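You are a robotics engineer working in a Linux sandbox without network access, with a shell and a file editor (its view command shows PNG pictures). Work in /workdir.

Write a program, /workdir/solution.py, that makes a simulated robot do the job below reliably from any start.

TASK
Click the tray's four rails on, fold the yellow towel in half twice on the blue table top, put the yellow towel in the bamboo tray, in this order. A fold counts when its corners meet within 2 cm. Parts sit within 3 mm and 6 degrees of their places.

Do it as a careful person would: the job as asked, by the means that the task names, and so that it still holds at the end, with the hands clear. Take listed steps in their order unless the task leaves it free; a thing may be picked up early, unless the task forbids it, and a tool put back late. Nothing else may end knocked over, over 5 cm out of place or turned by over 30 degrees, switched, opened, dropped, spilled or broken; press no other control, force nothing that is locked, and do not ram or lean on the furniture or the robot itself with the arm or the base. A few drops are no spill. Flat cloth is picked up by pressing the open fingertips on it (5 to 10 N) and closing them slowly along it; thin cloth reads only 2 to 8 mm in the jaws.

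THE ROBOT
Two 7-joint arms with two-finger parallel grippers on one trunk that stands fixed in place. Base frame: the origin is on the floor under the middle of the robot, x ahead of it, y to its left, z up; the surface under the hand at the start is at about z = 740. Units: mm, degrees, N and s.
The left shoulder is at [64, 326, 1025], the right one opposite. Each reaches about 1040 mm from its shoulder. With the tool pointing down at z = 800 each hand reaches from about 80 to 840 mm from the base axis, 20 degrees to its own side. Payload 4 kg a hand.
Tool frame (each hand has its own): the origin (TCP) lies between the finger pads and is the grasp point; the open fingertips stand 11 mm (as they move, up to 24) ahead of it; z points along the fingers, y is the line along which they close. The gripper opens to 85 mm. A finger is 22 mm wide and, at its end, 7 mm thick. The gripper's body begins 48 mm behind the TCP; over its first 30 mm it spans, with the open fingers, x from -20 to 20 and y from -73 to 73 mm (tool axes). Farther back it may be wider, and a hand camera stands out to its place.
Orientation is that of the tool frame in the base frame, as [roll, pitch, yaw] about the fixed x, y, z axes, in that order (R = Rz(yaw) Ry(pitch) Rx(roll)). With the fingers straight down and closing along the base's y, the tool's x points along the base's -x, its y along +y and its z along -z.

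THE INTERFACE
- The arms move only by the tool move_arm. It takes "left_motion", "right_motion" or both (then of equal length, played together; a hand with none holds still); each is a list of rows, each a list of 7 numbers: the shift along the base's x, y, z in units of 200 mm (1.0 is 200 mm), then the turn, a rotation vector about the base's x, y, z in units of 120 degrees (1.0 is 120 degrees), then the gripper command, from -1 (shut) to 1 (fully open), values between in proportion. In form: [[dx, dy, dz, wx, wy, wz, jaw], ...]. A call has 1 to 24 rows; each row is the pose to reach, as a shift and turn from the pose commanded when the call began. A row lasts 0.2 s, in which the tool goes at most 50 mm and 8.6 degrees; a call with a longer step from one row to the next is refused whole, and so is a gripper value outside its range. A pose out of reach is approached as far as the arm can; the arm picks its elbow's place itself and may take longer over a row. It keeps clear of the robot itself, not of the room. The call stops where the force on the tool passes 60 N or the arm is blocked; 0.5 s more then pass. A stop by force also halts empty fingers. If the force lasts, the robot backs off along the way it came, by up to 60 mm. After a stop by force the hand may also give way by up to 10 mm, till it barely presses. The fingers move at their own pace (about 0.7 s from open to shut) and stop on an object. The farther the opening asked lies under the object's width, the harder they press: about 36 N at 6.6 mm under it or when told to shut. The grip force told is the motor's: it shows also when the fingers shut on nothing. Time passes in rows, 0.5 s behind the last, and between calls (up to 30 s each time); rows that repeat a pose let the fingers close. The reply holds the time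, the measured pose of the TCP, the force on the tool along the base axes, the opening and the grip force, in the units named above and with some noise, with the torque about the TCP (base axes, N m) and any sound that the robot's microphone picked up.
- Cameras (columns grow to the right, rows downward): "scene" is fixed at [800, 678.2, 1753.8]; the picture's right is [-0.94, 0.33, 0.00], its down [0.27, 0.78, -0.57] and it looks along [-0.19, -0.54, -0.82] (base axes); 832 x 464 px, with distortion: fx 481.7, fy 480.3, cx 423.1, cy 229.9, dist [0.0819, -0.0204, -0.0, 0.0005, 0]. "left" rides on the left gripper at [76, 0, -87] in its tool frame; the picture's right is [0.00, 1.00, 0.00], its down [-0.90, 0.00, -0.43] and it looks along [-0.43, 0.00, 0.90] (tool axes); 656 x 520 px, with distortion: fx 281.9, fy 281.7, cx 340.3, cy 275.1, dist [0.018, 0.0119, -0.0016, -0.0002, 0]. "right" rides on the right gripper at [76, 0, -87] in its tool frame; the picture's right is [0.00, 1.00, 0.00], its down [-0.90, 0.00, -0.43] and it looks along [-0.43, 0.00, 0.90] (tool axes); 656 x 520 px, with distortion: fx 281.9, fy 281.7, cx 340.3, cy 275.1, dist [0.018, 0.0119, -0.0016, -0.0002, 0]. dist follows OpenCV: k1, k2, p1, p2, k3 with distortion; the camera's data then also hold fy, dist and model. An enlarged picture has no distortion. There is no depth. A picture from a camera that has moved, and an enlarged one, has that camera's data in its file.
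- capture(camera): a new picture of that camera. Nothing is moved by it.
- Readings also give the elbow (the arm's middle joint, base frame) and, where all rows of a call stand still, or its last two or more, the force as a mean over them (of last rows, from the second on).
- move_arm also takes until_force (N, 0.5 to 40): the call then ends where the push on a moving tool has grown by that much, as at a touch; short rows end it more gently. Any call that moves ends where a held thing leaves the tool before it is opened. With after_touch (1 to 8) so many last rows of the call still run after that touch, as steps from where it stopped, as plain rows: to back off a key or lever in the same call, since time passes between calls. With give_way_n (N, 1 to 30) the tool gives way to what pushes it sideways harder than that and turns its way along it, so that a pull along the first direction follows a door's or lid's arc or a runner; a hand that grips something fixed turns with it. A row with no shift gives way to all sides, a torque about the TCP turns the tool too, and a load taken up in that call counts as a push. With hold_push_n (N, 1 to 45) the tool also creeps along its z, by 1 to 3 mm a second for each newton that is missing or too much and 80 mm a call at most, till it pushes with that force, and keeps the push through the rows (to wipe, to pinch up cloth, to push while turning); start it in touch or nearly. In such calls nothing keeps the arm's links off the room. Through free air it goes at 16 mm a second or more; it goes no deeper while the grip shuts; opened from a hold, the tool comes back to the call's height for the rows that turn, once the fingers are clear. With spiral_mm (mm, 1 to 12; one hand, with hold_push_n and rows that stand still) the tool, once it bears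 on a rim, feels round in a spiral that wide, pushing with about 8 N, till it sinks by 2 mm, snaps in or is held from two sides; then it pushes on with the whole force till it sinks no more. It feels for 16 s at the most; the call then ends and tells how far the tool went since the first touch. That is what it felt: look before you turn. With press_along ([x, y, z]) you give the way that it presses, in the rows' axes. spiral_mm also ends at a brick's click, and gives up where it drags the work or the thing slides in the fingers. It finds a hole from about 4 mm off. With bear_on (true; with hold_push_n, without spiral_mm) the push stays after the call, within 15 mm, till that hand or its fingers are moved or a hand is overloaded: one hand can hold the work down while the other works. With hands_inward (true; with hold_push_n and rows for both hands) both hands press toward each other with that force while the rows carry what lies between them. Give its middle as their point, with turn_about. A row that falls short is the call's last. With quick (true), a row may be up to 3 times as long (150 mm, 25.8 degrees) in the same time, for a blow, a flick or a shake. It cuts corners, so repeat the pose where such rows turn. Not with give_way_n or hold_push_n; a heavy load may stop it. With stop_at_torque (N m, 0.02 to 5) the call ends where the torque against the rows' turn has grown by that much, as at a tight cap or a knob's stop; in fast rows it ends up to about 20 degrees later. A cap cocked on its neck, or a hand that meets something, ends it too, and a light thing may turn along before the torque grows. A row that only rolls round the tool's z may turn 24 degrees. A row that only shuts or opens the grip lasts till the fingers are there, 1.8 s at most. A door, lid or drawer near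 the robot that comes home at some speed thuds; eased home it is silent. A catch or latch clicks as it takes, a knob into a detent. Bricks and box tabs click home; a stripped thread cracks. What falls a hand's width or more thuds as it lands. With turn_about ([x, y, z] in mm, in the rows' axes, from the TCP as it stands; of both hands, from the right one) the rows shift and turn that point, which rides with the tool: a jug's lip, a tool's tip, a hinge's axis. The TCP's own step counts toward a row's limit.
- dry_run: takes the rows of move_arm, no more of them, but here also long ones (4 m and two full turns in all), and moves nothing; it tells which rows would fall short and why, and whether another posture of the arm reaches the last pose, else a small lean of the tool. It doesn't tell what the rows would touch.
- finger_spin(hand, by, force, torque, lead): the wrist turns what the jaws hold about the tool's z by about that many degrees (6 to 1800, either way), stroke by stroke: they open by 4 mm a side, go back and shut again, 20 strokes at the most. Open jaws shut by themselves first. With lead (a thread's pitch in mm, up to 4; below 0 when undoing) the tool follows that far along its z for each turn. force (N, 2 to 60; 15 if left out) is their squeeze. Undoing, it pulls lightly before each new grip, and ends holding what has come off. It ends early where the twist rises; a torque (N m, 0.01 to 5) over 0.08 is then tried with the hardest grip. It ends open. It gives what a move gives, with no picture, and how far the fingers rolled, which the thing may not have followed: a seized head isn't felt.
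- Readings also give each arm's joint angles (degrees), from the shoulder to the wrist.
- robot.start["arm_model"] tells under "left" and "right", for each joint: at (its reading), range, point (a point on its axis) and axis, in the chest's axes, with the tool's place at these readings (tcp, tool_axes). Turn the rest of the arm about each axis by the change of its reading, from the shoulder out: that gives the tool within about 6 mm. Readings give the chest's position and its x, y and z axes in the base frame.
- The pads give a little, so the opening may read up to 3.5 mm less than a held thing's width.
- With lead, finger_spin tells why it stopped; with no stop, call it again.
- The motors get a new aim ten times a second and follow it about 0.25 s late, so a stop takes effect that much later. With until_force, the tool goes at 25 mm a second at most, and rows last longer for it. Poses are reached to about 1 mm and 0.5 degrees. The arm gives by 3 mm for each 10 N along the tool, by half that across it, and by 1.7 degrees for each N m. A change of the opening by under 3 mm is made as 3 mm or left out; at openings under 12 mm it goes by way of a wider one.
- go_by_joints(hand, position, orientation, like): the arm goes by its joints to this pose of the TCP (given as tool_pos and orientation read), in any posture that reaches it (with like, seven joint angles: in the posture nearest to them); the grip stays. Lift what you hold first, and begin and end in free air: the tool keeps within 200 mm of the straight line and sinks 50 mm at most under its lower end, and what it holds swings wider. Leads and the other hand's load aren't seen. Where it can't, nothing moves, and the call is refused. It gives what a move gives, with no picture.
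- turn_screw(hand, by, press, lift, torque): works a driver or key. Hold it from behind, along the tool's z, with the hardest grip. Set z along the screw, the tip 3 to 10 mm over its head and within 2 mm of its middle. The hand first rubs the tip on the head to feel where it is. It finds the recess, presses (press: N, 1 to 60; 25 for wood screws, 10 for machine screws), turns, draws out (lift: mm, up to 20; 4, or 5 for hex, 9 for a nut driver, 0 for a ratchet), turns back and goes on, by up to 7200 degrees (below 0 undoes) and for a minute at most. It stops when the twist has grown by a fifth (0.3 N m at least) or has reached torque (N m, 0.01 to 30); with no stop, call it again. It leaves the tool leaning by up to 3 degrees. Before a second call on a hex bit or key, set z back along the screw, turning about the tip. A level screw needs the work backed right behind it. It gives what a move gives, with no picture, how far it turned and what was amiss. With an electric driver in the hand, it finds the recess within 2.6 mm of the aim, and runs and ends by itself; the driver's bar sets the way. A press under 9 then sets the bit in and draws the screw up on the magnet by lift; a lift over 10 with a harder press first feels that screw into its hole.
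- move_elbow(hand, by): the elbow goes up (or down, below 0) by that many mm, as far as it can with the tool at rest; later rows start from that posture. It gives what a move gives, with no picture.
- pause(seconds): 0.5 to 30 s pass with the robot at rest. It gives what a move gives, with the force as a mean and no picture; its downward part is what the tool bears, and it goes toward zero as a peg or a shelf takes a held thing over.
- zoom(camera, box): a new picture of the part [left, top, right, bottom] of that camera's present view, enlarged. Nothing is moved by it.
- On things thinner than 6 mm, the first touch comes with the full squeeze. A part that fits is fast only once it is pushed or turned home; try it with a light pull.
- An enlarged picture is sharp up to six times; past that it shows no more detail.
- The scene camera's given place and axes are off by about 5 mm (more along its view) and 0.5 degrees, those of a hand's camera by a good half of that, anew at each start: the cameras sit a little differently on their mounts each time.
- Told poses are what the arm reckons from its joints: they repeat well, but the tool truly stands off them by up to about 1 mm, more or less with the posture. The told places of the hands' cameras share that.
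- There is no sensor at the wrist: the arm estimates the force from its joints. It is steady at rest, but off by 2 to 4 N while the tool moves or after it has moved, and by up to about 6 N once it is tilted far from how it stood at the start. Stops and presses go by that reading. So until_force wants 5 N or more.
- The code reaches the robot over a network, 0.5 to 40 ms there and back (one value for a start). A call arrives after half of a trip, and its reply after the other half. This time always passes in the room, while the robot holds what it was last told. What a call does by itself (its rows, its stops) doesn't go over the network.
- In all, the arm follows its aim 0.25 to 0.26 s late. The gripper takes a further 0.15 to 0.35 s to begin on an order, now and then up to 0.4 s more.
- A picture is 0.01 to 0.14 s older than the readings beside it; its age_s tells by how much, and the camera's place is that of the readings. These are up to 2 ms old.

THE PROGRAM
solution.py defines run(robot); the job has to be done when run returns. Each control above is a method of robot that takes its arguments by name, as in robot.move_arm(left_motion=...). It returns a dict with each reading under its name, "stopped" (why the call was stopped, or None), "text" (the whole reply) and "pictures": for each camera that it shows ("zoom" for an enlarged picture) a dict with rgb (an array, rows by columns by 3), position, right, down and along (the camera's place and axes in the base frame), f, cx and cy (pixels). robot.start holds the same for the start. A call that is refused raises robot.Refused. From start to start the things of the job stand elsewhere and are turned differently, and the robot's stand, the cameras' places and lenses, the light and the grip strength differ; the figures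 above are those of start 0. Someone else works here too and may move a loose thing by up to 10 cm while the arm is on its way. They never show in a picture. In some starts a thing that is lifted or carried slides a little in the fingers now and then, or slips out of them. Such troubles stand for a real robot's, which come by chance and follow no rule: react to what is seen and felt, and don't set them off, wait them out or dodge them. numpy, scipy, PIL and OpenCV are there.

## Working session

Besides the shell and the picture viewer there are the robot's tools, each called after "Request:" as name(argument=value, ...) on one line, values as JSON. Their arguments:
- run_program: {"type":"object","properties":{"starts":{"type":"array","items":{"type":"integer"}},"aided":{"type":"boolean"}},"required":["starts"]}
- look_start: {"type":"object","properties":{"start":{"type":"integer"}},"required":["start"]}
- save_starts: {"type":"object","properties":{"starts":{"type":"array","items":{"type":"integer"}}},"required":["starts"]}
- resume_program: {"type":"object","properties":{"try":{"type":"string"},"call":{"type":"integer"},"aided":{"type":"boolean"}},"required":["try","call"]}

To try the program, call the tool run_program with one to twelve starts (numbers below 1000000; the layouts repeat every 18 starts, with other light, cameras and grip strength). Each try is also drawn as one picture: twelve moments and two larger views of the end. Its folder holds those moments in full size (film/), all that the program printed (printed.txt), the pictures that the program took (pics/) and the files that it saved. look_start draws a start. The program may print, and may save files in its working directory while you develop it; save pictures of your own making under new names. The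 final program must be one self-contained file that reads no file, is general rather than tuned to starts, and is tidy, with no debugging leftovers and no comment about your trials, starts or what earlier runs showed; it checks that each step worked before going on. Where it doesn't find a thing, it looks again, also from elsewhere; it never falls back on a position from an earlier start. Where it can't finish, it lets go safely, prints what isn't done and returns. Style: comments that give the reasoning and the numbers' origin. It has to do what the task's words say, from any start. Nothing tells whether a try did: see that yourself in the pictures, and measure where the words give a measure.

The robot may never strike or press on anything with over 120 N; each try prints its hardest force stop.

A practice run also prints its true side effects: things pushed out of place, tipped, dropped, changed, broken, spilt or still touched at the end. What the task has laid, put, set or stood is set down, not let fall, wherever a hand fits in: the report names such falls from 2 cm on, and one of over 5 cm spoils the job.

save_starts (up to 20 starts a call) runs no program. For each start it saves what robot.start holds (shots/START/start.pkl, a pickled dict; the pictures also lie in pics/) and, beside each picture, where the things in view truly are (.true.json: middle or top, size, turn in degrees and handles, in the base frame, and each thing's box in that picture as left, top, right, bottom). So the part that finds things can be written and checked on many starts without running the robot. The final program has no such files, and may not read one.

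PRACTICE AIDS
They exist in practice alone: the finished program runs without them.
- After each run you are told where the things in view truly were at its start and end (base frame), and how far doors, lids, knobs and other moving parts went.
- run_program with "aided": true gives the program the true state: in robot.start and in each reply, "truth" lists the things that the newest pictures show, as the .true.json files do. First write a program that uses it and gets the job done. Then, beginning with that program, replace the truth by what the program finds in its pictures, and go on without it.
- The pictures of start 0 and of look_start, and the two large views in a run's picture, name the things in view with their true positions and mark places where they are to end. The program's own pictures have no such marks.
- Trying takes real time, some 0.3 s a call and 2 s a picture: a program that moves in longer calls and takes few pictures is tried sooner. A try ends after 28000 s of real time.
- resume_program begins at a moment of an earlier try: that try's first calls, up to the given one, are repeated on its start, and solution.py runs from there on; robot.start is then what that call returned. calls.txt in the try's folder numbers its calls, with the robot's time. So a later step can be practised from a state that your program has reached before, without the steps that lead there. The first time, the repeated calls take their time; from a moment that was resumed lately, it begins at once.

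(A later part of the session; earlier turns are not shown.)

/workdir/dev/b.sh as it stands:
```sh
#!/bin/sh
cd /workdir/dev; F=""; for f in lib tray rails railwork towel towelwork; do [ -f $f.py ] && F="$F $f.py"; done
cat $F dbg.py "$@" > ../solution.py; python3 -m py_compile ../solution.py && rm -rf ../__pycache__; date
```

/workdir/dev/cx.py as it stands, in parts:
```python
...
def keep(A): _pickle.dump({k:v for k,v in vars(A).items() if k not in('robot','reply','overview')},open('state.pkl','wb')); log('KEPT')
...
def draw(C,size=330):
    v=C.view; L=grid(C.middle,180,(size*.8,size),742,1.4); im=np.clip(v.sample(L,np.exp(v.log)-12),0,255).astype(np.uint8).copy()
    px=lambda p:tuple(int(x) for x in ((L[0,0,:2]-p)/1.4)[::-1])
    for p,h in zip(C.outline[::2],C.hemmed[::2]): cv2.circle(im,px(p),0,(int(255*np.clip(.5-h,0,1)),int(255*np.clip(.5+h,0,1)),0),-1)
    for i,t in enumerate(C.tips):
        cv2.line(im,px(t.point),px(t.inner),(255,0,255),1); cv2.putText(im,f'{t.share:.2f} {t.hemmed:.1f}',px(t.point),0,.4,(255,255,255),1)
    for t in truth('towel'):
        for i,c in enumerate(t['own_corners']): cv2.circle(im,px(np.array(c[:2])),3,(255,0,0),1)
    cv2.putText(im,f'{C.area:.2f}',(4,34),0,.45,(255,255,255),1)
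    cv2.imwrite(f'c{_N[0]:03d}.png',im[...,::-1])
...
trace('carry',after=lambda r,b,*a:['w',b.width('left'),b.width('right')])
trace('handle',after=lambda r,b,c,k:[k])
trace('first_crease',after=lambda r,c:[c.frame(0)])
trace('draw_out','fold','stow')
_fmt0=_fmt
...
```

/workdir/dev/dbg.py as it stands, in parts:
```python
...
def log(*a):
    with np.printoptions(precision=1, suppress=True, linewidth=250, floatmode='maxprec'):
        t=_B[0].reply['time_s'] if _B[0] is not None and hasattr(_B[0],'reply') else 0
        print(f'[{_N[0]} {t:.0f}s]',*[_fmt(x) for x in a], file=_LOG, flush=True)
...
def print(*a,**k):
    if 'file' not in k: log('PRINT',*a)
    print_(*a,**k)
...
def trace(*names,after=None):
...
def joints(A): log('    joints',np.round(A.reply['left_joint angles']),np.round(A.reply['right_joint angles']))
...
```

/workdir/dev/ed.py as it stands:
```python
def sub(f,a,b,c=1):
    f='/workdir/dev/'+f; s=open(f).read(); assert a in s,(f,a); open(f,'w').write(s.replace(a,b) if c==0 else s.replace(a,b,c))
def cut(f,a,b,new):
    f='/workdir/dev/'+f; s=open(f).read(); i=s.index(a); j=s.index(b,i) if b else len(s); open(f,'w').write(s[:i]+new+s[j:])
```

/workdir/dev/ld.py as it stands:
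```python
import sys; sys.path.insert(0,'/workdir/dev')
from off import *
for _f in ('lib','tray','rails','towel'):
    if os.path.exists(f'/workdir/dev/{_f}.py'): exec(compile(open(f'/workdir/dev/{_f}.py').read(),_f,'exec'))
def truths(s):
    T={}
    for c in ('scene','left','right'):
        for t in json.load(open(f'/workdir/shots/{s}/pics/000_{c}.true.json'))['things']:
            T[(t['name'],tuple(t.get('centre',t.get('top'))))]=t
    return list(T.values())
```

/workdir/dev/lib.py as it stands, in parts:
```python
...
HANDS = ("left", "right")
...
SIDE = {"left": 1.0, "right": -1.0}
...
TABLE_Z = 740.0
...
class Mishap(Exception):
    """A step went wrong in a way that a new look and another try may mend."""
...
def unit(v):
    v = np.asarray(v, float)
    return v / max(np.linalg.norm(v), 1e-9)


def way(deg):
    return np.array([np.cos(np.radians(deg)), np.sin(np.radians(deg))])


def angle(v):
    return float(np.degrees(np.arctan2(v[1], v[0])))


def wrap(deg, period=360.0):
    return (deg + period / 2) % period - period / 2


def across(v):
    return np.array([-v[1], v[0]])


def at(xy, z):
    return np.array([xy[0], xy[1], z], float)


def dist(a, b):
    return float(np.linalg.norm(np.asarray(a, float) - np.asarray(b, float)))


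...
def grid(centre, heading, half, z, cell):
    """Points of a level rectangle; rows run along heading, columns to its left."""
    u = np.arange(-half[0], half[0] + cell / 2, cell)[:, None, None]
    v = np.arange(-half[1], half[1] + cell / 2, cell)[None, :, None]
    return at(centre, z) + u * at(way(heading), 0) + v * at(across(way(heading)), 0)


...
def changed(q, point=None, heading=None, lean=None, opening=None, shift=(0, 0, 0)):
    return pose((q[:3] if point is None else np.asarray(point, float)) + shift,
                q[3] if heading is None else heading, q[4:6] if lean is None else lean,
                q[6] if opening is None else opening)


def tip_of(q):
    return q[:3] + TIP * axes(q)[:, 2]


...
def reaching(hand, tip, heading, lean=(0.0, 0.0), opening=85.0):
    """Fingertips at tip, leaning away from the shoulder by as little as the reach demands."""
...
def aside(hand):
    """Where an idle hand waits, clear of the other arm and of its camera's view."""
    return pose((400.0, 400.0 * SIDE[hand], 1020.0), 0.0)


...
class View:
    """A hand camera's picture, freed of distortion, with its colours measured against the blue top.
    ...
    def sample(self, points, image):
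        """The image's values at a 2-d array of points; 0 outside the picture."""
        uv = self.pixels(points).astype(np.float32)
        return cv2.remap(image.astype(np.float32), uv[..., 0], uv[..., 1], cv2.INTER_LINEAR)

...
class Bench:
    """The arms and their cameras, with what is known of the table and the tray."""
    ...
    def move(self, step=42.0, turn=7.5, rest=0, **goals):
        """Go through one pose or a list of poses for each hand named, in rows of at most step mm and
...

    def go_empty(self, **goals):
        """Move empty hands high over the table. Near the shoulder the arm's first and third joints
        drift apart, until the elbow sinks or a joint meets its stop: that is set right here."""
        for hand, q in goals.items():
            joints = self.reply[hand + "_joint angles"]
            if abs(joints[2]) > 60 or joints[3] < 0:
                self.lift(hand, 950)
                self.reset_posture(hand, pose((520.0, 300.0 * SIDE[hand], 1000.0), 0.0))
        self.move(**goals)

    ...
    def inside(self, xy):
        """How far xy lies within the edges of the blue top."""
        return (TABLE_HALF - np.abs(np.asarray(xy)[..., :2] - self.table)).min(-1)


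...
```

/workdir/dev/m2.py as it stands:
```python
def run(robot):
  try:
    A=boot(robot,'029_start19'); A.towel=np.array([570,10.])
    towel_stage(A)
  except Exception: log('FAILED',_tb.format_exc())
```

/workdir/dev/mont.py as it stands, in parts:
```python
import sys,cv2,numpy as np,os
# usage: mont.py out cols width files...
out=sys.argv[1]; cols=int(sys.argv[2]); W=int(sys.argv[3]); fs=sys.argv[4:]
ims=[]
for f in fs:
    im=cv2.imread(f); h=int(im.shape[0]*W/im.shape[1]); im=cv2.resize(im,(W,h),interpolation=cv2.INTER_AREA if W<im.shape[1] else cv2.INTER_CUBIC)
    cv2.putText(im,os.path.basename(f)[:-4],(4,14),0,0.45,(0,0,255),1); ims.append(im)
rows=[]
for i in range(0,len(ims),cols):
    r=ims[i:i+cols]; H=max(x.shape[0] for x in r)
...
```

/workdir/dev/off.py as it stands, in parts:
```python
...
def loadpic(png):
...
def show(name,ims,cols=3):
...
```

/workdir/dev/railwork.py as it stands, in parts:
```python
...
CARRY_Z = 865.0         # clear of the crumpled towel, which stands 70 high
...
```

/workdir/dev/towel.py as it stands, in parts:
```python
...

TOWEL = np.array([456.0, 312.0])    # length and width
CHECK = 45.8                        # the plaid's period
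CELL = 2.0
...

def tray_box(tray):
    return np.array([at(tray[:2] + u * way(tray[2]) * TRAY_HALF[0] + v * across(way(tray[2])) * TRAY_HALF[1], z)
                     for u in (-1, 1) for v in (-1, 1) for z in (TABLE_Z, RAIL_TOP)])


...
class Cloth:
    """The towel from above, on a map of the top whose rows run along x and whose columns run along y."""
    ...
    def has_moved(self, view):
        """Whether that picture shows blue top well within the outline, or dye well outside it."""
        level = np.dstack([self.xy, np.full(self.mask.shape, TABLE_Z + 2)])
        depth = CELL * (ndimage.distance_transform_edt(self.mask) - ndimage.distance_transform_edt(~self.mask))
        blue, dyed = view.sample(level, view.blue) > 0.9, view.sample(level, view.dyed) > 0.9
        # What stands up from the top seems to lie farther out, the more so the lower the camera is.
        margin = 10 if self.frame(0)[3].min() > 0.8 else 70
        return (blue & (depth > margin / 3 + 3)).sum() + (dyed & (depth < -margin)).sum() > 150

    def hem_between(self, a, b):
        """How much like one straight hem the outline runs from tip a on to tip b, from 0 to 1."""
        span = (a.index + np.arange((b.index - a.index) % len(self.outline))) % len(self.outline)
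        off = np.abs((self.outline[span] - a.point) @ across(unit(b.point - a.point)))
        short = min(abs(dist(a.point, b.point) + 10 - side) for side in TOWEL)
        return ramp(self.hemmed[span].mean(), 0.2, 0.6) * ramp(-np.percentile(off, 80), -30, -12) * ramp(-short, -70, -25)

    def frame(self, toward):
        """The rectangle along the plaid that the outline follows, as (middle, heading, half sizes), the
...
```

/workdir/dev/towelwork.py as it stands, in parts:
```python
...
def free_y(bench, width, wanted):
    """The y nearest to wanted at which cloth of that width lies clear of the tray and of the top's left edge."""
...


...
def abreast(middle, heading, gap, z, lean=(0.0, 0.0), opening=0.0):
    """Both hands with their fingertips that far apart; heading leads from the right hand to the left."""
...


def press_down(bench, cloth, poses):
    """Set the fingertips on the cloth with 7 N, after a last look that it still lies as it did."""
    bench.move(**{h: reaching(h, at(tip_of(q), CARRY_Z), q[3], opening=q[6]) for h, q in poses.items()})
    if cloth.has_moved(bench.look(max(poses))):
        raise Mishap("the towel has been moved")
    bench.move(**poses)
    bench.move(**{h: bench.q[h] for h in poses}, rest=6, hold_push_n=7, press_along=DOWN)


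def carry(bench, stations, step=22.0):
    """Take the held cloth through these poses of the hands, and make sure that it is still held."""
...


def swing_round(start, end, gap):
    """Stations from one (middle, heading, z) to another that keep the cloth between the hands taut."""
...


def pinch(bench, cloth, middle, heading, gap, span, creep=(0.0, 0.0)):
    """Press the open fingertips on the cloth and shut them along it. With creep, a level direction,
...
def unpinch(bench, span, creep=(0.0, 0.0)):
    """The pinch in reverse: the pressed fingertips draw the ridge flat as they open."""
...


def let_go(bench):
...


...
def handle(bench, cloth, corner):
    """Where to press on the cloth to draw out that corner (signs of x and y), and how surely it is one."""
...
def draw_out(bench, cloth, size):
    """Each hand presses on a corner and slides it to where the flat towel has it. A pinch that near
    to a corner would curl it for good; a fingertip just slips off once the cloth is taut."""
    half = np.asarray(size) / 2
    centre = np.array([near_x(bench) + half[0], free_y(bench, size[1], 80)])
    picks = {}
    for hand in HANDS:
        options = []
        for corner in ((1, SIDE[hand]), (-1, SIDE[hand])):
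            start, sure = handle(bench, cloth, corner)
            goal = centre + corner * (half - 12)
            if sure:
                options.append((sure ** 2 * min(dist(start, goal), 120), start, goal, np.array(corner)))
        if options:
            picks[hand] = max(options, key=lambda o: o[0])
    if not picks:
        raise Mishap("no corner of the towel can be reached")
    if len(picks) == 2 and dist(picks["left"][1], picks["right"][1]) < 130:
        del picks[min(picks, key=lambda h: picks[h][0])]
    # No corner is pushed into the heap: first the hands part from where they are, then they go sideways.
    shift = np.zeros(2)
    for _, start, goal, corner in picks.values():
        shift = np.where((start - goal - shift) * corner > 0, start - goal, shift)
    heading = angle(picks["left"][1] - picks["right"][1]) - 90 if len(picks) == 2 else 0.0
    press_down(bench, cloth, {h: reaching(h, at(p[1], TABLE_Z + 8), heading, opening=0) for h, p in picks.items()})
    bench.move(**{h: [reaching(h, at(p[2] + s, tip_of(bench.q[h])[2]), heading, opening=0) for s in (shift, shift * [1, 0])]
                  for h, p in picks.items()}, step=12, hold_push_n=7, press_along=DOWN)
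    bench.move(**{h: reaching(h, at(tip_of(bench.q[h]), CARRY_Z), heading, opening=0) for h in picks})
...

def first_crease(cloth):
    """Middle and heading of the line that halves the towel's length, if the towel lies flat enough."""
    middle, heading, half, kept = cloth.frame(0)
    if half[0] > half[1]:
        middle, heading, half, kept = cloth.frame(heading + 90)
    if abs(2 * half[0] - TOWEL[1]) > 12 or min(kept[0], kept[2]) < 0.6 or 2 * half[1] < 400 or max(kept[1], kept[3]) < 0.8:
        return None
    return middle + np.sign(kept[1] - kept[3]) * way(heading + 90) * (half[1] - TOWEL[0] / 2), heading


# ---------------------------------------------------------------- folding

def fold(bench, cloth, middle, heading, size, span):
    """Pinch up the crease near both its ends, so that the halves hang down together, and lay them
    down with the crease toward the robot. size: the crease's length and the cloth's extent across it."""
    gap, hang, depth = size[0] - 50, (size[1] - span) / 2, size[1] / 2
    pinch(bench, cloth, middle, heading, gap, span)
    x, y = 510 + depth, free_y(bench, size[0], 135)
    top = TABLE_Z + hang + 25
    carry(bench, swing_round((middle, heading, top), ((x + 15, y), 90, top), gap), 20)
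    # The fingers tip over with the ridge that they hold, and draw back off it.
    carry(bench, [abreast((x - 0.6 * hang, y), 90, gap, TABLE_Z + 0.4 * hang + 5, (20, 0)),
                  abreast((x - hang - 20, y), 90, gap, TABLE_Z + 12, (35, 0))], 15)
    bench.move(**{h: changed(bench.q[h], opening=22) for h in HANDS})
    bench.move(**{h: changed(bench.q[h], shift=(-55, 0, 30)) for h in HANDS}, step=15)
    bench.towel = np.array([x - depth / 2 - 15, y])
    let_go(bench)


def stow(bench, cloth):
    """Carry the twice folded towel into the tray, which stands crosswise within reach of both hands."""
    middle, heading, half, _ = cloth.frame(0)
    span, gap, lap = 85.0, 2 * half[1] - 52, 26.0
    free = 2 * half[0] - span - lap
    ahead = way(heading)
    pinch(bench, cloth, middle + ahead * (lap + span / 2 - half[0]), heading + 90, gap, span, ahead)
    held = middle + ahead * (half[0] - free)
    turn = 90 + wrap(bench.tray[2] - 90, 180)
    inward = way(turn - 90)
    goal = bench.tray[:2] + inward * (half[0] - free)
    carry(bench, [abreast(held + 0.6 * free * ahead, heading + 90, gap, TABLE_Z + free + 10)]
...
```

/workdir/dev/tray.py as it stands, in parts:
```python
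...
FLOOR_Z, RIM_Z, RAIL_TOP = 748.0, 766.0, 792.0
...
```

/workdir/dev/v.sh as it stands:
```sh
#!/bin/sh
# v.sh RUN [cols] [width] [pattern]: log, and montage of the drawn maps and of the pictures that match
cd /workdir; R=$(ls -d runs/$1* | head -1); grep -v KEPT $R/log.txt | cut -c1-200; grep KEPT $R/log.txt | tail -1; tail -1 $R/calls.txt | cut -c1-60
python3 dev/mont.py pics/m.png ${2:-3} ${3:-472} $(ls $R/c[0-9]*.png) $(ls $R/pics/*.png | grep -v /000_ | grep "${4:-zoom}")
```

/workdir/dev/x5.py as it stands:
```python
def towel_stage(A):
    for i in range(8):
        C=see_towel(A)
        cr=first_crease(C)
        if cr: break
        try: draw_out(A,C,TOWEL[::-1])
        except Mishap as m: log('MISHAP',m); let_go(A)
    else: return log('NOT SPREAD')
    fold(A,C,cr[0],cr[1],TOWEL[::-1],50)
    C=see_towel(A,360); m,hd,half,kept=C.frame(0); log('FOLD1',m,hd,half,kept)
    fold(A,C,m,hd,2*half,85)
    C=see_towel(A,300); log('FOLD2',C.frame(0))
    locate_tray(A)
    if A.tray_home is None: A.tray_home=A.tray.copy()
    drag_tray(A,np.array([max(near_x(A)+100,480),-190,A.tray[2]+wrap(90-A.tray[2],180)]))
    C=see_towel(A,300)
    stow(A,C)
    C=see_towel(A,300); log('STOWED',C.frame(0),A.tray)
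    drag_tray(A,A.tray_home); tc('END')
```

```bash
cd /workdir; dev/v.sh 041 4 400
```

```text
[2 238s]   truth [[508,109,741],[505,-34,741],[683,-53,741],[629,137,741]] 01,12,23,30,02,13: (143 179 198 124 238 211) open 0.22 top 809.0
[2 238s] < see_towel  area 0.22
[2 238s] < first_crease None ([591.7  15.2] 31.7 [100.5  97.8] [0.1 0.3 0.5 0.4])
[2 238s] > draw_out  [312. 456.]
[2 238s] < handle ([632.4 116.6] 0.98) (1 1.00)
[2 238s] < handle ([504.4  89.2] 0.53) (-1 1.00)
[2 238s] < handle ([666.  -57.8] 1.00) (1 -1.00)
[2 238s] < handle ([555.8 -92.1] 0.20) (-1 -1.00)
[11 256s]   truth [[463,114,741],[507,-33,741],[708,-136,741],[688,277,741]] 01,12,23,30,02,13: (153 226 413 278 350 359) open 0.47 top 798.0
[11 256s] < see_towel  area 0.48
[11 256s] < first_crease None ([604.3  79.1] -7.35 [114.5 199.3] [0.4 0.1 0.1 0.3])
[11 256s] > draw_out  [312. 456.]
[11 256s] < handle ([678.9 262.7] 1.00) (1 1.00)
[11 256s] < handle ([479.5 104.5] 1.00) (-1 1.00)
[11 256s] < handle ([ 687.8 -134.7] 1.00) (1 -1.00)
[11 256s] < handle ([503.6  -7.4] 0.62) (-1 -1.00)
[12 256s]   REACH (left_joint angles: [-7.0, 37.0, -48.8, 96.8, 30.2, 60.4, -51.7] left hand out of reach, approached as far as the arm can: row 8 (row 8: the arm would meet the other arm; short by 41
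[12 259s] MISHAP a pose was out of reach
[16 264s]   truth [[463,114,741],[507,-33,741],[708,-136,741],[688,277,741]] 01,12,23,30,02,13: (153 226 413 278 350 359) open 0.47 top 798.0
[16 264s] < see_towel  area 0.48
[16 264s] < first_crease None ([600.2  79.6] -5.00 [112.2 200.1] [0.5 0.1 0.1 0.3])
[16 264s] > draw_out  [312. 456.]
[16 264s] < handle ([678.7 262.8] 1.00) (1 1.00)
[16 264s] < handle ([479.7 104.8] 0.90) (-1 1.00)
[16 264s] < handle ([ 687.9 -134.6] 1.00) (1 -1.00)
[16 264s] < handle ([503.4  -6.8] 0.54) (-1 -1.00)
[25 280s]   truth [[389,307,741],[485,-14,741],[692,-109,741],[705,301,741]] 01,12,23,30,02,13: (335 228 410 316 515 384) open 0.71 top 775.0
[25 280s] < see_towel  area 0.71
[25 280s] < first_crease None ([546.5 106. ] -1.31 [152.9 200.2] [0.8 1.  0.2 0.2])
[25 280s] > draw_out  [312. 456.]
[25 280s] < handle ([692.1 288.3] 0.94) (1 1.00)
[25 280s] < handle ([404.8 295.4] 0.99) (-1 1.00)
[25 280s] < handle ([ 672.7 -108. ] 1.00) (1 -1.00)
[25 280s] < handle ([475.4  11.2] 0.73) (-1 -1.00)
[34 296s]   truth [[390,274,741],[444,-124,741],[690,-90,741],[703,307,741]] 01,12,23,30,02,13: (402 248 397 315 472 503) open 0.83 top 772.0
[34 296s] < see_towel  area 0.84
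[34 296s] < first_crease None ([552.8  93.6] 1.45 [151.9 197.3] [0.5 0.5 0.9 0.8])
[34 296s] > draw_out  [312. 456.]
[34 296s] < handle ([690.1 296.4] 0.92) (1 1.00)
[34 296s] < handle ([404.7 265.3] 0.93) (-1 1.00)
[34 296s] < handle ([669.3 -97.6] 0.86) (1 -1.00)
[34 296s] < handle ([412.2 -93.6] 0.55) (-1 -1.00)
[43 308s]   truth [[398,296,741],[443,-125,741],[708,-121,741],[709,275,741]] 01,12,23,30,02,13: (423 265 396 312 520 480) open 0.87 top 756.0
[43 308s] < see_towel  area 0.87
[43 308s] < first_crease None ([549.7  84. ] -2.89 [149.9 199.4] [0.8 1.  0.7 0.6])
[43 308s] > draw_out  [312. 456.]
[43 308s] < handle ([696.  262.4] 0.98) (1 1.00)
[43 308s] < handle ([411.5 284.2] 0.98) (-1 1.00)
[43 308s] < handle ([ 687.6 -133.4] 1.00) (1 -1.00)
[43 308s] < handle ([413.3 -92.2] 0.21) (-1 -1.00)
[52 320s]   truth [[399,296,741],[448,-127,741],[714,-115,741],[713,278,741]] 01,12,23,30,02,13: (426 266 393 315 518 484) open 0.88 top 756.0
[52 320s] < see_towel  area 0.88
[52 320s] < first_crease ([553.1  58.3] -1.92) ([554.   85.1] -1.92 [152.8 201.1] [0.9 1.  0.8 0.6])
[52 320s] > fold  [553.1  58.3] -1.92 [312. 456.] 50
[57 337s] < pinch None w 2.30 4.70
[59 344s] < carry None w 2.30 2.30
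[61 350s] < carry None w 2.30 2.30
[63 351s]   REACH (left_joint angles: [-27.1, 63.5, -67.7, 144.8, -55.6, -74.0, -37.4] left hand out of reach, approached as far as the arm can: row 4 (row 4: joint 4 at its end (1 is at the shoulder)
[63 357s] FAILED Traceback (most recent call last):
  File "solution.py", line 1385, in run
    towel_stage(A)
    ~~~~~~~~~~~^^^
  File "solution.py", line 1371, in towel_stage
    fold(A,C,cr[0],cr[1],TOWEL[::-1],50)
    ~~~~^^^^^^^^^^^^^^^^^^^^^^^^^^^^^^^^
  File "solution.py", line 1302, in g
    r=f(*a,**k)
  File "solution.py", line 1236, in fold
    bench.move(**{h: changed(bench.q[h], shift=(-55, 0, 30)) for h in HANDS}, step=15)
    ~~~~~~~~~~^^^^^^^^^^^^^^^^^^^^^^^^^^^^^^^^^^^^^^^^^^^^^^^^^^^^^^^^^^^^^^^^^^^^^^^^
  File "solution.py", line 310, in move
    raise Mishap("a pose was out of reach")
<run_path>.Mishap: a pose was out of reach

208 356.6 s move_arm
```

View /workdir/pics/m.png

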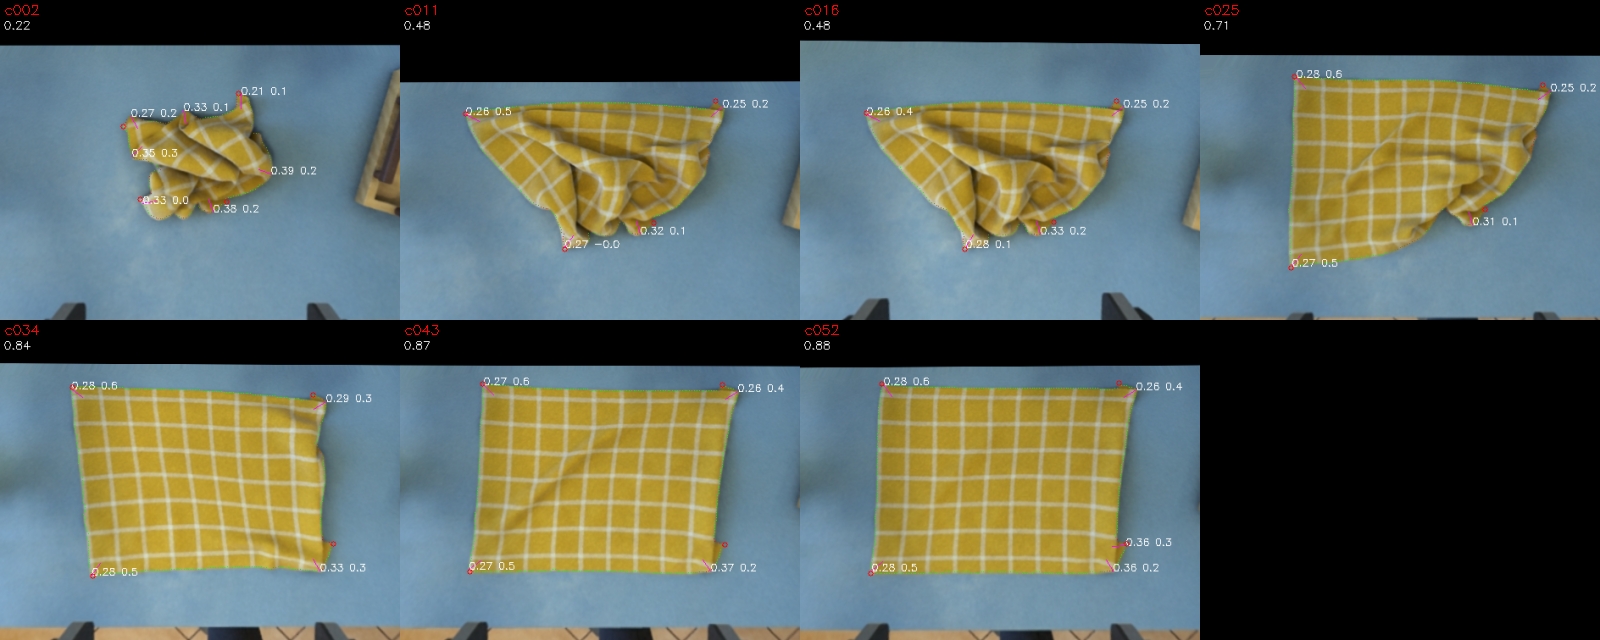

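```bash
cd /workdir; cut -d']' -f1-3 runs/041_start19/joints.txt | awk 'NR%2==1' | cut -c1-110; echo; cut -d']' -f4-6 runs/041_start19/joints.txt | tail -12
```

```text
1 move_arm 238 [400, 398, 1019] [-42, 10, -35, 103, 6, 69, 4] [107, 381, 1440
5 move_arm 243 [633, 116, 771] [9, 59, -25, 67, 25, 59, -47] [417, 279, 1241
7 move_arm 249 [690, 294, 764] [-7, 62, -24, 61, 24, 61, -28] [428, 383, 1223
9 move_arm 253 [689, 296, 885] [-7, 54, -25, 54, 21, 75, -25] [397, 376, 1273
12 move_arm 259 [470, 143, 903] [-7, 37, -49, 97, 30, 60, -52] [307, 368, 1364
14 move_arm 261 [470, 142, 905] [-6, 37, -48, 96, 30, 61, -52] [307, 365, 1364
17 move_arm 267 [479, 105, 889] [0, 40, -46, 93, 32, 61, -56] [327, 335, 1350
20 move_arm 271 [480, 104, 765] [5, 51, -37, 99, 41, 45, -62] [383, 308, 1294
22 move_arm 276 [401, 296, 885] [-32, 26, -51, 118, 28, 48, -35] [211, 435, 1403
24 move_arm 280 [400, 399, 1020] [-61, 15, -61, 102, 14, 71, -4] [104, 427, 1432
28 move_arm 285 [693, 288, 770] [-14, 68, -47, 59, 46, 70, 10] [435, 431, 1186
30 move_arm 290 [692, 294, 765] [-15, 68, -46, 60, 46, 68, 10] [434, 436, 1186
32 move_arm 293 [691, 295, 883] [-14, 60, -50, 54, 42, 81, 14] [409, 427, 1238
35 move_arm 298 [405, 265, 889] [-22, 25, -43, 116, 22, 48, -70] [216, 402, 1409
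38 move_arm 301 [405, 265, 766] [-9, 39, -26, 124, 39, 26, -85] [316, 377, 1356
40 move_arm 304 [402, 295, 886] [-27, 24, -43, 118, 23, 46, -66] [206, 412, 1411
42 move_arm 308 [400, 400, 1020] [-60, 15, -60, 102, 14, 71, -4] [105, 425, 1432
46 move_arm 312 [695, 263, 772] [-10, 66, -40, 58, 40, 67, -26] [437, 400, 1199
48 move_arm 315 [696, 292, 765] [-13, 67, -40, 59, 39, 66, -22] [434, 420, 1195
50 move_arm 318 [695, 296, 885] [-12, 59, -42, 52, 36, 80, -20] [409, 409, 1246
53 move_arm 324 [686, 54, 890] [15, 66, -40, 31, 35, 90, -32] [431, 236, 1199
56 move_arm 327 [683, 54, 763] [12, 72, -39, 43, 39, 74, -38] [452, 250, 1156
58 move_arm 341 [719, 122, 986] [9, 57, -38, 32, 32, 90, -47] [409, 283, 1255
60 move_arm 347 [628, 265, 870] [-10, 38, -27, 96, 35, 35, -126] [311, 379, 1359
62 move_arm 351 [502, 266, 770] [42, 48, 40, 141, 26, -39, -137] [298, 125, 1305

 [695, -136, 884] [23, 58, 17, 43, -14, 80, -12] [392, -198, 1248
 [528, 80, 1069] [45, 50, 17, 25, -13, 106, -37] [293, -107, 1295
 [422, 63, 890] [57, 39, 17, 82, -12, 61, -40] [209, -111, 1352
 [422, 63, 776] [56, 48, 15, 88, -15, 46, -37] [240, -72, 1304
 [424, 63, 762] [56, 50, 14, 88, -15, 44, -37] [246, -68, 1297
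 [424, 64, 766] [55, 49, 14, 88, -16, 44, -36] [246, -71, 1299
 [477, 31, 988] [47, 36, 12, 67, -7, 78, -16] [232, -151, 1365
 [747, 1, 991] [25, 58, -1, 25, 1, 79, 64] [384, -182, 1249
 [628, 4, 869] [39, 45, 8, 76, 7, 42, 51] [295, -146, 1321
 [501, 4, 772] [76, 52, 37, 112, 12, 1, 22] [145, -9, 1283
 [501, 4, 772] [76, 52, 37, 112, 12, 2, 22] [145, -9, 1283
 [457, 4, 796] [84, 48, 41, 117, 11, 3, 20] [98, -18, 1305
```

```bash
cd /workdir/dev; ls ../runs/041_start19/pics | grep png | tr '\n' ' '; cat > t6.py <<'E'
from t3 import *
def fake2(png,state):
    b=types.SimpleNamespace(); vars(b).update(pickle.load(open(f'/workdir/runs/{state}/state.pkl','rb')))
    b.inside=lambda xy: Bench.inside(b,xy)
    return b,View(loadpic(png),b.mount['right'],85,b.tint['right'])
if __name__=='__main__':
  from scipy.signal import find_peaks
  ims=[]
  for f,c in ((sorted(glob.glob('/workdir/runs/041_start19/pics/*_right.png'))[-2],[[399,296],[448,-127],[714,-115],[713,278]]),('/workdir/runs/040_start19/pics/207_right.png',[[420,267],[428,-167],[678,-181],[730,222]]),('/workdir/runs/031_start19/pics/219_right.png',[[445,-64],[795,-72],[772,230],[375,205]])):
    b,v=fake2(f,'029_start19'); c=np.array(c,float); C=Cloth(b,v)
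    L=grid(C.middle,180,(250,290),742,.9); ims.append(np.clip(v.sample(L,np.exp(v.log)-12),0,255))
    for a,e,o in ((0,1,3),(3,2,0),(1,0,2),(2,3,1)):
        d=unit(c[e]-c[a]); n=across(d)*np.sign(across(d)@(c[o]-c[a]))
        s=np.arange(-20,470,.5); P=c[a]+s[:,None,None]*d+np.arange(30,56,2)[None,:,None]*n
        y=v.sample(np.dstack([P,np.full(P.shape[:2],742)]),v.yellow).mean(1)
        k,_=find_peaks(-y,prominence=.15); on=s[y>.35]
        print(a,e,'edges',on[0],on[-1],s[k])
  show('m',ims,3)
E
python3 t6.py
```

```text
177_right.png 179_right.png 188_right.png 193_right.png 195_left.png 203_right.png 205_right.png 213_right.png 215_right.png 223_right.png 225_right.png 233_right.png 235_right.png 0 1 edges 12.5 416.0 [ 57.  101.5 146.  191.  237.  282.5 327.5 374. ]
3 2 edges -1.5 412.5 [ 43.   87.5 132.5 178.5 224.  269.5 314.5 359.5]
1 0 edges 10.0 413.5 [ 52.   98.  143.5 189.  234.5 280.  324.  369. ]
2 3 edges -19.5 394.5 [ 33.5  78.5 123.5 169.  214.5 260.5 305.5 350. ]
0 1 edges 9.0 419.5 [ 53.5  99.  145.5 192.  238.5 285.5 331.5 378. ]
3 2 edges 3.0 413.5 [ 47.5  92.5 138.  183.5 229.  274.5 319.5 365. ]
1 0 edges 14.5 425.0 [ 56.  102.5 148.5 195.5 242.5 288.5 335.  380.5]
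2 3 edges -7.0 403.5 [ 41.5  87.  132.  177.5 223.  268.  313.5 359. ]
0 1 edges -20.0 350.0 [  3.5  40.5  85.  129.5 174.5 218.5 263.5 309. ]
3 2 edges 3.5 417.5 [ 30.5  64.  110.  155.  200.5 246.  291.5 337.  382. ]
1 0 edges 0.0 400.0 [ 41.   86.5 131.5 175.5 220.5 265.  310.  346.5 369.5]
2 3 edges -19.5 394.0 [ 15.5  61.  106.  151.5 197.  243.  288.  334.  367.5 417.5]
```

View /workdir/pics/m.png

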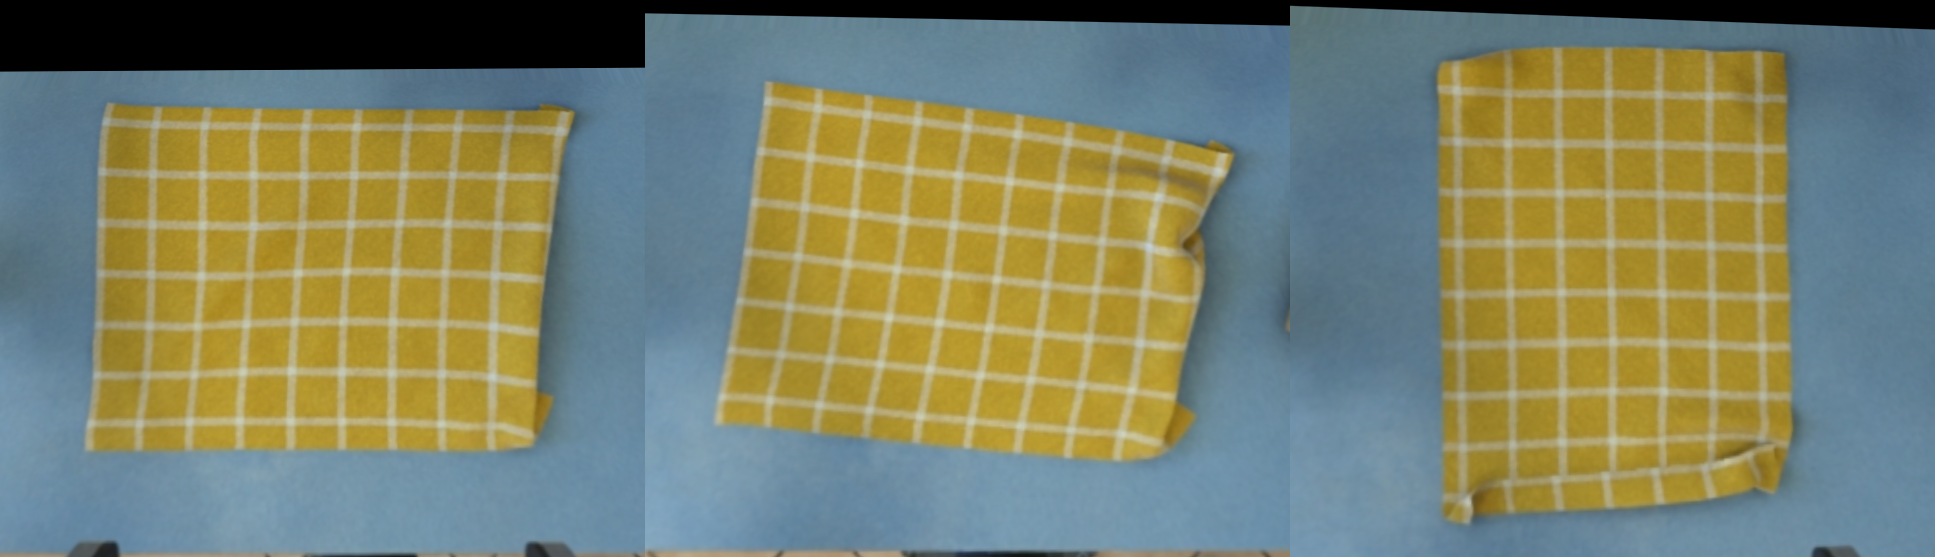

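```bash
cd /workdir/dev; python3 - <<'E'
exec(open('ed.py').read())
sub('towel.py','TOWEL = np.array([456.0, 312.0])    # length and width\nCHECK = 45.8                        # the plaid\'s period','TOWEL = np.array([450.0, 313.0])    # length and width; a stripe of the plaid halves each to within 3 mm')
cut('towel.py','    def hem_between',None,'''    def shape(self, toward):
        """The four straight sides that the outline keeps to most. Side 0 faces along the plaid, about
        toward that heading; the others follow to the left. Cloth shears, so each side may be askew."""
        heading = toward + wrap(np.degrees(np.angle(self.weave.sum())) / 4 - toward, 90)
        lines = []
        for k in range(4):
            normals = way(heading + 90 * k + np.arange(-12.0, 12.1))
            out = self.outline @ normals
            levels = out.max(0) - np.arange(0.0, 36.0)[:, None]
            votes = (np.abs(out[:, None] - levels) < 2.5).sum(0)
            i, j = np.unravel_index(votes.argmax(), votes.shape)
            on = self.outline[np.abs(out[:, j] - levels[i, j]) < 4]
            normal = np.linalg.eigh(np.cov(on.T) + 100 * np.eye(2) - 100 * np.outer(normals[:, j], normals[:, j]))[1][:, 0]
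            normal *= np.sign(normal @ normals[:, j])
            lines.append([*normal, on.mean(0) @ normal + CELL / 2])
        lines = np.array(lines)
        corners = np.array([np.linalg.solve(lines[[k - 1, k], :2], lines[[k - 1, k], 2]) for k in range(4)])
        ends = zip(corners, np.roll(corners, -1, 0))
        return Shape(corners, np.array([self.keeps_to(a, b) for a, b in ends]), heading)

    def keeps_to(self, a, b):
        """The share of the line from a to b along which the outline runs."""
        return (np.linalg.norm(np.linspace(a, b, 40)[:, None] - self.outline, axis=2).min(1) < 6).mean()

    def stripe_near(self, point, along):
        """How far along from point the nearest cross stripe lies; None if there is none within 20 mm."""
        band = grid(point, angle(along), (30, 18), TABLE_Z + 2, 1.0)
        yellow = ndimage.gaussian_filter1d(self.view.sample(band, self.view.yellow).mean(1), 2.0)
        k = 10 + yellow[10:-10].argmin()
        return k - 30.0 if min(yellow[k - 9], yellow[k + 9]) - yellow[k] > 0.15 else None
''')
sub('towel.py','''

def tray_box''','''

class Shape(namedtuple("Shape", "corners kept heading")):
    """A quadrilateral. Side k runs from corner k to the next; kept tells how well the outline follows it."""

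    def side(self, k):
        return self.corners[k % 4], self.corners[(k + 1) % 4]

    def side_middle(self, k):
        return np.mean(self.side(k), axis=0)

    @property
    def size(self):
        """From side 2 to side 0, and from side 3 to side 1."""
        return np.array([dist(self.side_middle(k), self.side_middle(k + 2)) for k in (0, 1)])


def tray_box''')
sub('towel.py','self.frame(0)[3].min() > 0.8','self.shape(0).kept.min() > 0.8')
sub('lib.py','''    def go_empty(self, **goals):''','''    def go_empty(self, drift=60, **goals):''')
sub('lib.py','abs(joints[2]) > 60','abs(joints[2]) > drift')
sub('towelwork.py','''    bench.move(**{h: reaching(h, at(tip_of(q), CARRY_Z), q[3], opening=q[6]) for h, q in poses.items()})
''','''    bench.go_empty(30, **{h: changed(poses[h], shift=(0, 0, 110)) if h in poses else aside(h) for h in HANDS})
''')
cut('towelwork.py','''    picks = {}
''','''    # No corner is pushed''','''    options = {hand: [] for hand in HANDS}
    for hand in HANDS:
        for corner in np.array([(1, SIDE[hand]), (-1, SIDE[hand])]):
            start, sure = handle(bench, cloth, corner)
            goal = centre + corner * (half - 12)
            if sure:
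                options[hand].append((sure ** 2 * min(dist(start, goal) + 5, 120), start, goal, corner))
    choices = [{hand: option} for hand in HANDS for option in options[hand]]
    choices += [dict(left=a, right=b) for a in options["left"] for b in options["right"] if dist(a[1], b[1]) > 130]
    if not choices:
        raise Mishap("no corner of the towel can be reached")
    picks = max(choices, key=lambda c: sum(option[0] for option in c.values()))
''')
cut('towelwork.py','def first_crease',None,'''def first_crease(cloth):
    """Where the line that halves the towel's length meets the long hems, if it lies flat enough to tell.
    One end may be tucked in, as that falls out when it hangs: the other is told by the plaid."""
    shape = cloth.shape(0)
    if shape.size[0] > shape.size[1]:
        shape = cloth.shape(shape.heading + 90)
    if shape.size[1] < 375:
        return None
    found = []
    for end in (1, 3):
        points, doubt = [], 20 * (1 - shape.kept[end])
        for k in (0, 2):
            start, stop = shape.side(k)[::1 if (k + 3) % 4 == end else -1]
            along, inward = unit(stop - start), unit(shape.side_middle(k + 2) - shape.side_middle(k))
            point = start + along * TOWEL[0] / 2
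            off = cloth.stripe_near(point + 24 * inward, along)
            if off is None or abs(off) > 12 or cloth.keeps_to(point - 150 * along, point + 70 * along) < 0.85:
                break
            points.append(point + along * (off - np.clip(off, -3, 3)))
            doubt += max(abs(off) - 4, 0)
        if len(points) == 2 and abs(dist(*points) - TOWEL[1]) < 12 and doubt < 10:
            found.append((doubt, end, points))
    return min(found)[2] if found else None


# ---------------------------------------------------------------- folding

def between(a, b):
    """Middle and heading for the hands at two points: the left one takes what lies left, or farther out."""
    return (a + b) / 2, 55 + wrap(angle(a - b) - 55, 180)


def fold(bench, cloth, crease, extent, span):
    """Pinch up the crease near both its ends, so that the halves hang down together, and lay them
    down with the crease toward the robot. extent is the cloth's across the crease."""
    middle, heading = between(*crease)
    gap, hang = dist(*crease) - 50, (extent - span) / 2
    pinch(bench, cloth, middle, heading, gap, span)
    x, y = 550.0, free_y(bench, gap + 50, 135)      # nearer, the left arm's elbow meets its stop
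    top = TABLE_Z + hang + 25
    carry(bench, swing_round((middle, heading, top), ((x + hang + 35, y), 90, top), gap), 20)
    # The fingers tip over with the ridge that they hold, and draw back off it.
    carry(bench, [abreast((x + 0.4 * hang + 20, y), 90, gap, TABLE_Z + 0.4 * hang + 5, (18, 0)),
                  abreast((x, y), 90, gap, TABLE_Z + 12, (30, 0))], 15)
    bench.move(**{h: changed(bench.q[h], opening=22) for h in HANDS})
    bench.move(**{h: [changed(bench.q[h], shift=(-50, 0, 28), lean=(22, 0)),
                      changed(bench.q[h], shift=(-50, 0, 130), lean=(0, 0))] for h in HANDS}, step=18)
    bench.towel = np.array([x + hang / 2, y])
    let_go(bench)


def stow(bench, cloth):
    """Carry the twice folded towel into the tray, which stands crosswise within reach of both hands."""
    shape = cloth.shape(0)
    span, gap, lap = 85.0, shape.size[1] - 52, 26.0
    free = shape.size[0] - span - lap
    heading = angle(np.subtract(*shape.side(2)))
    ahead = way(heading - 90)
    held = shape.side_middle(2) + ahead * (lap + span)
    pinch(bench, cloth, held - ahead * span / 2, heading, gap, span, ahead)
    turn = 90 + wrap(bench.tray[2] - 90, 180)
    inward = way(turn - 90)
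    goal = bench.tray[:2] + inward * (shape.size[0] / 2 - free)
    carry(bench, [abreast(held + 0.6 * free * ahead, heading, gap, TABLE_Z + free + 10)]
          + swing_round((held + free * ahead, heading, 900), (goal + inward * free, turn, 900), gap), 15)
    carry(bench, [abreast(goal + inward * s, turn, gap, FLOOR_Z + z) for s, z in ((free, free + 15), (-8, lap + 8), (5, 10), (0, 9))], 15)
    unpinch(bench, span, inward)
    bench.towel = bench.tray[:2]
    let_go(bench)
''')
sub('cx.py',"[c.frame(0)])","[c.shape(0).size,c.shape(0).kept])")
sub('cx.py',"trace('handle',after=lambda r,b,c,k:[k])\n","")
sub('cx.py',"trace('draw_out','fold','stow')","trace('press_down',after=lambda r,b,c,p:[tip_of(b.q[h])[:2] for h in p])")
sub('cx.py',"    cv2.putText(im,f'{C.area:.2f}'","    if C.shape(0).kept.min()>.5: cv2.polylines(im,[np.array([px(p) for p in C.shape(0).corners])],True,(0,255,255),1)\n    cv2.putText(im,f'{C.area:.2f}'")
sub('cx.py',"    for p,h in zip(C.outline[::2],C.hemmed[::2]): cv2.circle(im,px(p),0,(int(255*np.clip(.5-h,0,1)),int(255*np.clip(.5+h,0,1)),0),-1)\n","")
sub('x5.py',"    fold(A,C,cr[0],cr[1],TOWEL[::-1],50)\n","    log('SPREAD in',i); keep(A); fold(A,C,cr,TOWEL[0],50)\n")
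sub('x5.py',"m,hd,half,kept=C.frame(0); log('FOLD1',m,hd,half,kept)","S=C.shape(0); log('FOLD1',S.size,S.kept)")
sub('x5.py',"fold(A,C,m,hd,2*half,85)","fold(A,C,(S.side_middle(0),S.side_middle(2)),S.size[1],85)")
sub('x5.py',"log('FOLD2',C.frame(0))","S=C.shape(0); log('FOLD2',S.size,S.kept)")
sub('x5.py',"log('STOWED',C.frame(0),A.tray)","S=C.shape(0); log('STOWED',S.size,S.kept,S.corners.mean(0),A.tray)")
E
cat > t7.py <<'E'
from t6 import *
exec(open('towelwork.py').read())
import time
for f in ['041_start19/pics/%s_right.png'%k for k in (177,188,203,213,223,233)]+['040_start19/pics/207_right.png','031_start19/pics/219_right.png','031_start19/pics/198_right.png']+[x[14:] for x in sorted(glob.glob('/workdir/runs/032_start19/pics/*_right.png'))]:
    C=Cloth(*fake2('/workdir/runs/'+f,'029_start19')); t=time.time(); S=C.shape(0); print(f,S.size,S.kept*100,first_crease(C),'%.2f'%(time.time()-t))
E
python3 t7.py
```

```text
041_start19/pics/177_right.png [157.5 211.3] [47.5 52.5 62.5 82.5] None 0.01
041_start19/pics/188_right.png [222.8 380.1] [67.5 17.5 27.5 60. ] None 0.01
041_start19/pics/203_right.png [286.  393.8] [82.5 97.5 47.5 47.5] None 0.02
041_start19/pics/213_right.png [295.3 401.6] [95.  97.5 92.5 70. ] None 0.02
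041_start19/pics/223_right.png [304.9 403.1] [100.  100.  100.   87.5] [array([700.5,  46.8]), array([397.4,  69. ])] 0.03
041_start19/pics/233_right.png [308.7 405.7] [100.  100.  100.   87.5] [array([707.4,  53.9]), array([400. ,  67.1])] 0.02
040_start19/pics/207_right.png [303.9 412. ] [100. 100.  95.  70.] [array([698.3,  -3.6]), array([399.3,  42.9])] 0.02
031_start19/pics/219_right.png [412.9 314.4] [82.5 95.  95.  90. ] [array([576.2, 237.7]), array([572.5, -76.8])] 0.03
031_start19/pics/198_right.png [303.1 328.5] [ 92.5 100.   90.   72.5] None 0.01
032_start19/pics/221_right.png [411.7 315.8] [85.  97.5 92.5 92.5] [array([576.1, 239.7]), array([572.8, -76.2])] 0.03
032_start19/pics/223_right.png [413.6 315.4] [82.5 95.  92.5 92.5] [array([577.8, 240. ]), array([573.9, -75.4])] 0.02
032_start19/pics/245_right.png [230.  318.4] [ 95.   97.5 100.   97.5] None 0.01
032_start19/pics/263_right.png [163.5 233.1] [ 97.5  97.5 100.  100. ] None 0.01
```

```bash
cd /workdir/dev; ./b.sh cx.py x5.py m2.py
```

```text
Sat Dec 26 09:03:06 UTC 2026
```

Request:
resume_program(try="029_start19", call=145, aided=true)

```text
start 19: the program ran to its end; ended at 354 s after 56 calls; force stops 0; side effects: none; picture: runs/042_start19/film.png
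truly, at the start (base frame, mm): bamboo tray middle [570.0, -423.0, 758.0], turned -16.0 degrees; long tray rail middle [526.0, 433.0, 747.0], turned -75.0 degrees; long tray rail middle [464.0, 143.0, 747.0], turned 92.0 degrees; short tray rail middle [420.0, 289.0, 747.0], turned 59.0 degrees; short tray rail middle [595.0, 272.0, 747.0], turned 4.0 degrees; yellow towel middle [569.0, 9.0, 760.0], its own corners [[508.0, 109.0, 741.0], [505.0, -34.0, 741.0], [683.0, -53.0, 741.0], [629.0, 137.0, 741.0]], 22% lying open; blue table top top [620.0, -15.0, 740.0], turned 90.0 degrees; bamboo tray top [570.0, -423.0, 748.0], turned 164.0 degrees
truly, at the end (base frame, mm): bamboo tray middle [571.0, -422.0, 758.0], turned -17.0 degrees; short tray rail middle [530.0, -559.0, 779.0], turned -17.0 degrees; short tray rail middle [612.0, -285.0, 779.0], turned -17.0 degrees; yellow towel middle [652.0, 134.0, 742.0], its own corners [[759.0, -29.0, 741.0], [762.0, -13.0, 743.0], [761.0, 297.0, 742.0], [758.0, 290.0, 741.0]], 51% lying open; blue table top top [620.0, -15.0, 740.0], turned 90.0 degrees; cutlery holder middle [558.0, 560.0, 784.0], turned -90.0 degrees; cutlery divider middle [461.0, 560.0, 795.0], turned -90.0 degrees
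```

```bash
cd /workdir; dev/v.sh 042 4 400
```

```text
[2 238s]   truth [[508,109,741],[505,-34,741],[683,-53,741],[629,137,741]] 01,12,23,30,02,13: (143 179 198 124 238 211) open 0.22 top 809.0
[2 238s] < see_towel  area 0.22
[2 238s] < first_crease None [157.5 211.3] [0.5 0.5 0.6 0.8]
[3 238s]   reset left
[7 248s] < press_down None [633.1 116.1] [667.3 -58.7]
[12 259s]   truth [[467,123,741],[507,-31,741],[708,-129,741],[687,282,741]] 01,12,23,30,02,13: (159 224 412 271 349 361) open 0.47 top 792.0
[12 259s] < see_towel  area 0.48
[12 259s] < first_crease None [211.9 383. ] [0.7 0.2 0.3 0.5]
[16 266s] < press_down None [483.8 112. ] [ 688.7 -127.6]
[21 276s]   truth [[395,296,741],[505,-36,741],[711,-135,741],[707,279,741]] 01,12,23,30,02,13: (350 229 414 312 534 374) open 0.68 top 782.0
[21 276s] < see_towel  area 0.69
[21 276s] < first_crease None [289.9 389.1] [1.  1.  0.4 0.3]
[25 282s] < press_down None [695.  267.6] [495.7  -6.1]
[30 292s]   truth [[392,269,741],[447,-131,741],[690,-100,741],[705,301,741]] 01,12,23,30,02,13: (404 245 401 315 474 503) open 0.82 top 771.0
[30 292s] < see_towel  area 0.84
[30 292s] < first_crease None [293.3 409.5] [1.  1.  1.  0.7]
[34 299s] < press_down None [406.2 259.7] [ 671.9 -106.3]
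[39 306s]   truth [[396,295,741],[449,-132,741],[709,-117,741],[710,280,741]] 01,12,23,30,02,13: (430 260 397 314 517 488) open 0.89 top 762.0
[39 306s] < see_towel  area 0.89
[39 306s] < first_crease ([703.6  50.2] [400.6  69.4]) [305.8 413.4] [1.  1.  1.  0.7]
[39 306s] SPREAD in 4
[43 314s] < press_down None [679.6  51.7] [425.6  67.1]
[44 320s] < pinch None w 2.30 2.30
[46 329s] < carry None w 2.30 2.30
[48 335s] < carry None w 2.30 2.30
[55 346s]   truth [[759,-29,741],[762,-13,743],[761,297,742],[758,290,741]] 01,12,23,30,02,13: (16 310 8 319 326 303) open 0.51 top 757.0
[55 346s] < see_towel  area 0.52
[55 346s] FOLD1 [228.6 320.2] [1. 1. 1. 1.]
[56 346s]   REACH (left_joint angles: [6.6, 74.6, -76.4, 22.8, 71.5, 99.2, -28.9] left hand out of reach, approached as far as the arm can: row 11 (row 11: the arm would meet the other arm; short by 1
[56 354s] FAILED Traceback (most recent call last):
  File "solution.py", line 1429, in run
    towel_stage(A)
    ~~~~~~~~~~~^^^
  File "solution.py", line 1417, in towel_stage
    fold(A,C,(S.side_middle(0),S.side_middle(2)),S.size[1],85)
    ~~~~^^^^^^^^^^^^^^^^^^^^^^^^^^^^^^^^^^^^^^^^^^^^^^^^^^^^^^
  File "solution.py", line 1271, in fold
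    pinch(bench, cloth, middle, heading, gap, span)
    ~~~~~^^^^^^^^^^^^^^^^^^^^^^^^^^^^^^^^^^^^^^^^^^
  File "solution.py", line 1347, in g
    r=f(*a,**k)
  File "solution.py", line 1167, in pinch
    press_down(bench, cloth, abreast(middle, heading, gap, TABLE_Z + 12, opening=span))
    ~~~~~~~~~~^^^^^^^^^^^^^^^^^^^^^^^^^^^^^^^^^^^^^^^^^^^^^^^^^^^^^^^^^^^^^^^^^^^^^^^^^
  File "solution.py", line 1347, in g
    r=f(*a,**k)
  File "solution.py", line 1144, in press_down
    bench.go_empty(30, **{h: changed(poses[h], shift=(0, 0, 110)) if h in poses else aside(h) for h in HANDS})
    ~~~~~~~~~~~~~~^^^^^^^^^^^^^^^^^^^^^^^^^^^^^^^^^^^^^^^^^^^^^^^^^^^^^^^^^^^^^^^^^^^^^^^^^^^^^^^^^^^^^^^^^^^^
  File "solution.py", line 331, in go_empty
    self.move(**goals)
    ~~~~~~~~~^^^^^^^^^
  File "solution.py", line 310, in move
    raise Mishap("a pose was out of reach")
<run_path>.Mishap: a pose was out of reach

[39 306s] KEPT
201 353.6 s move_arm
```

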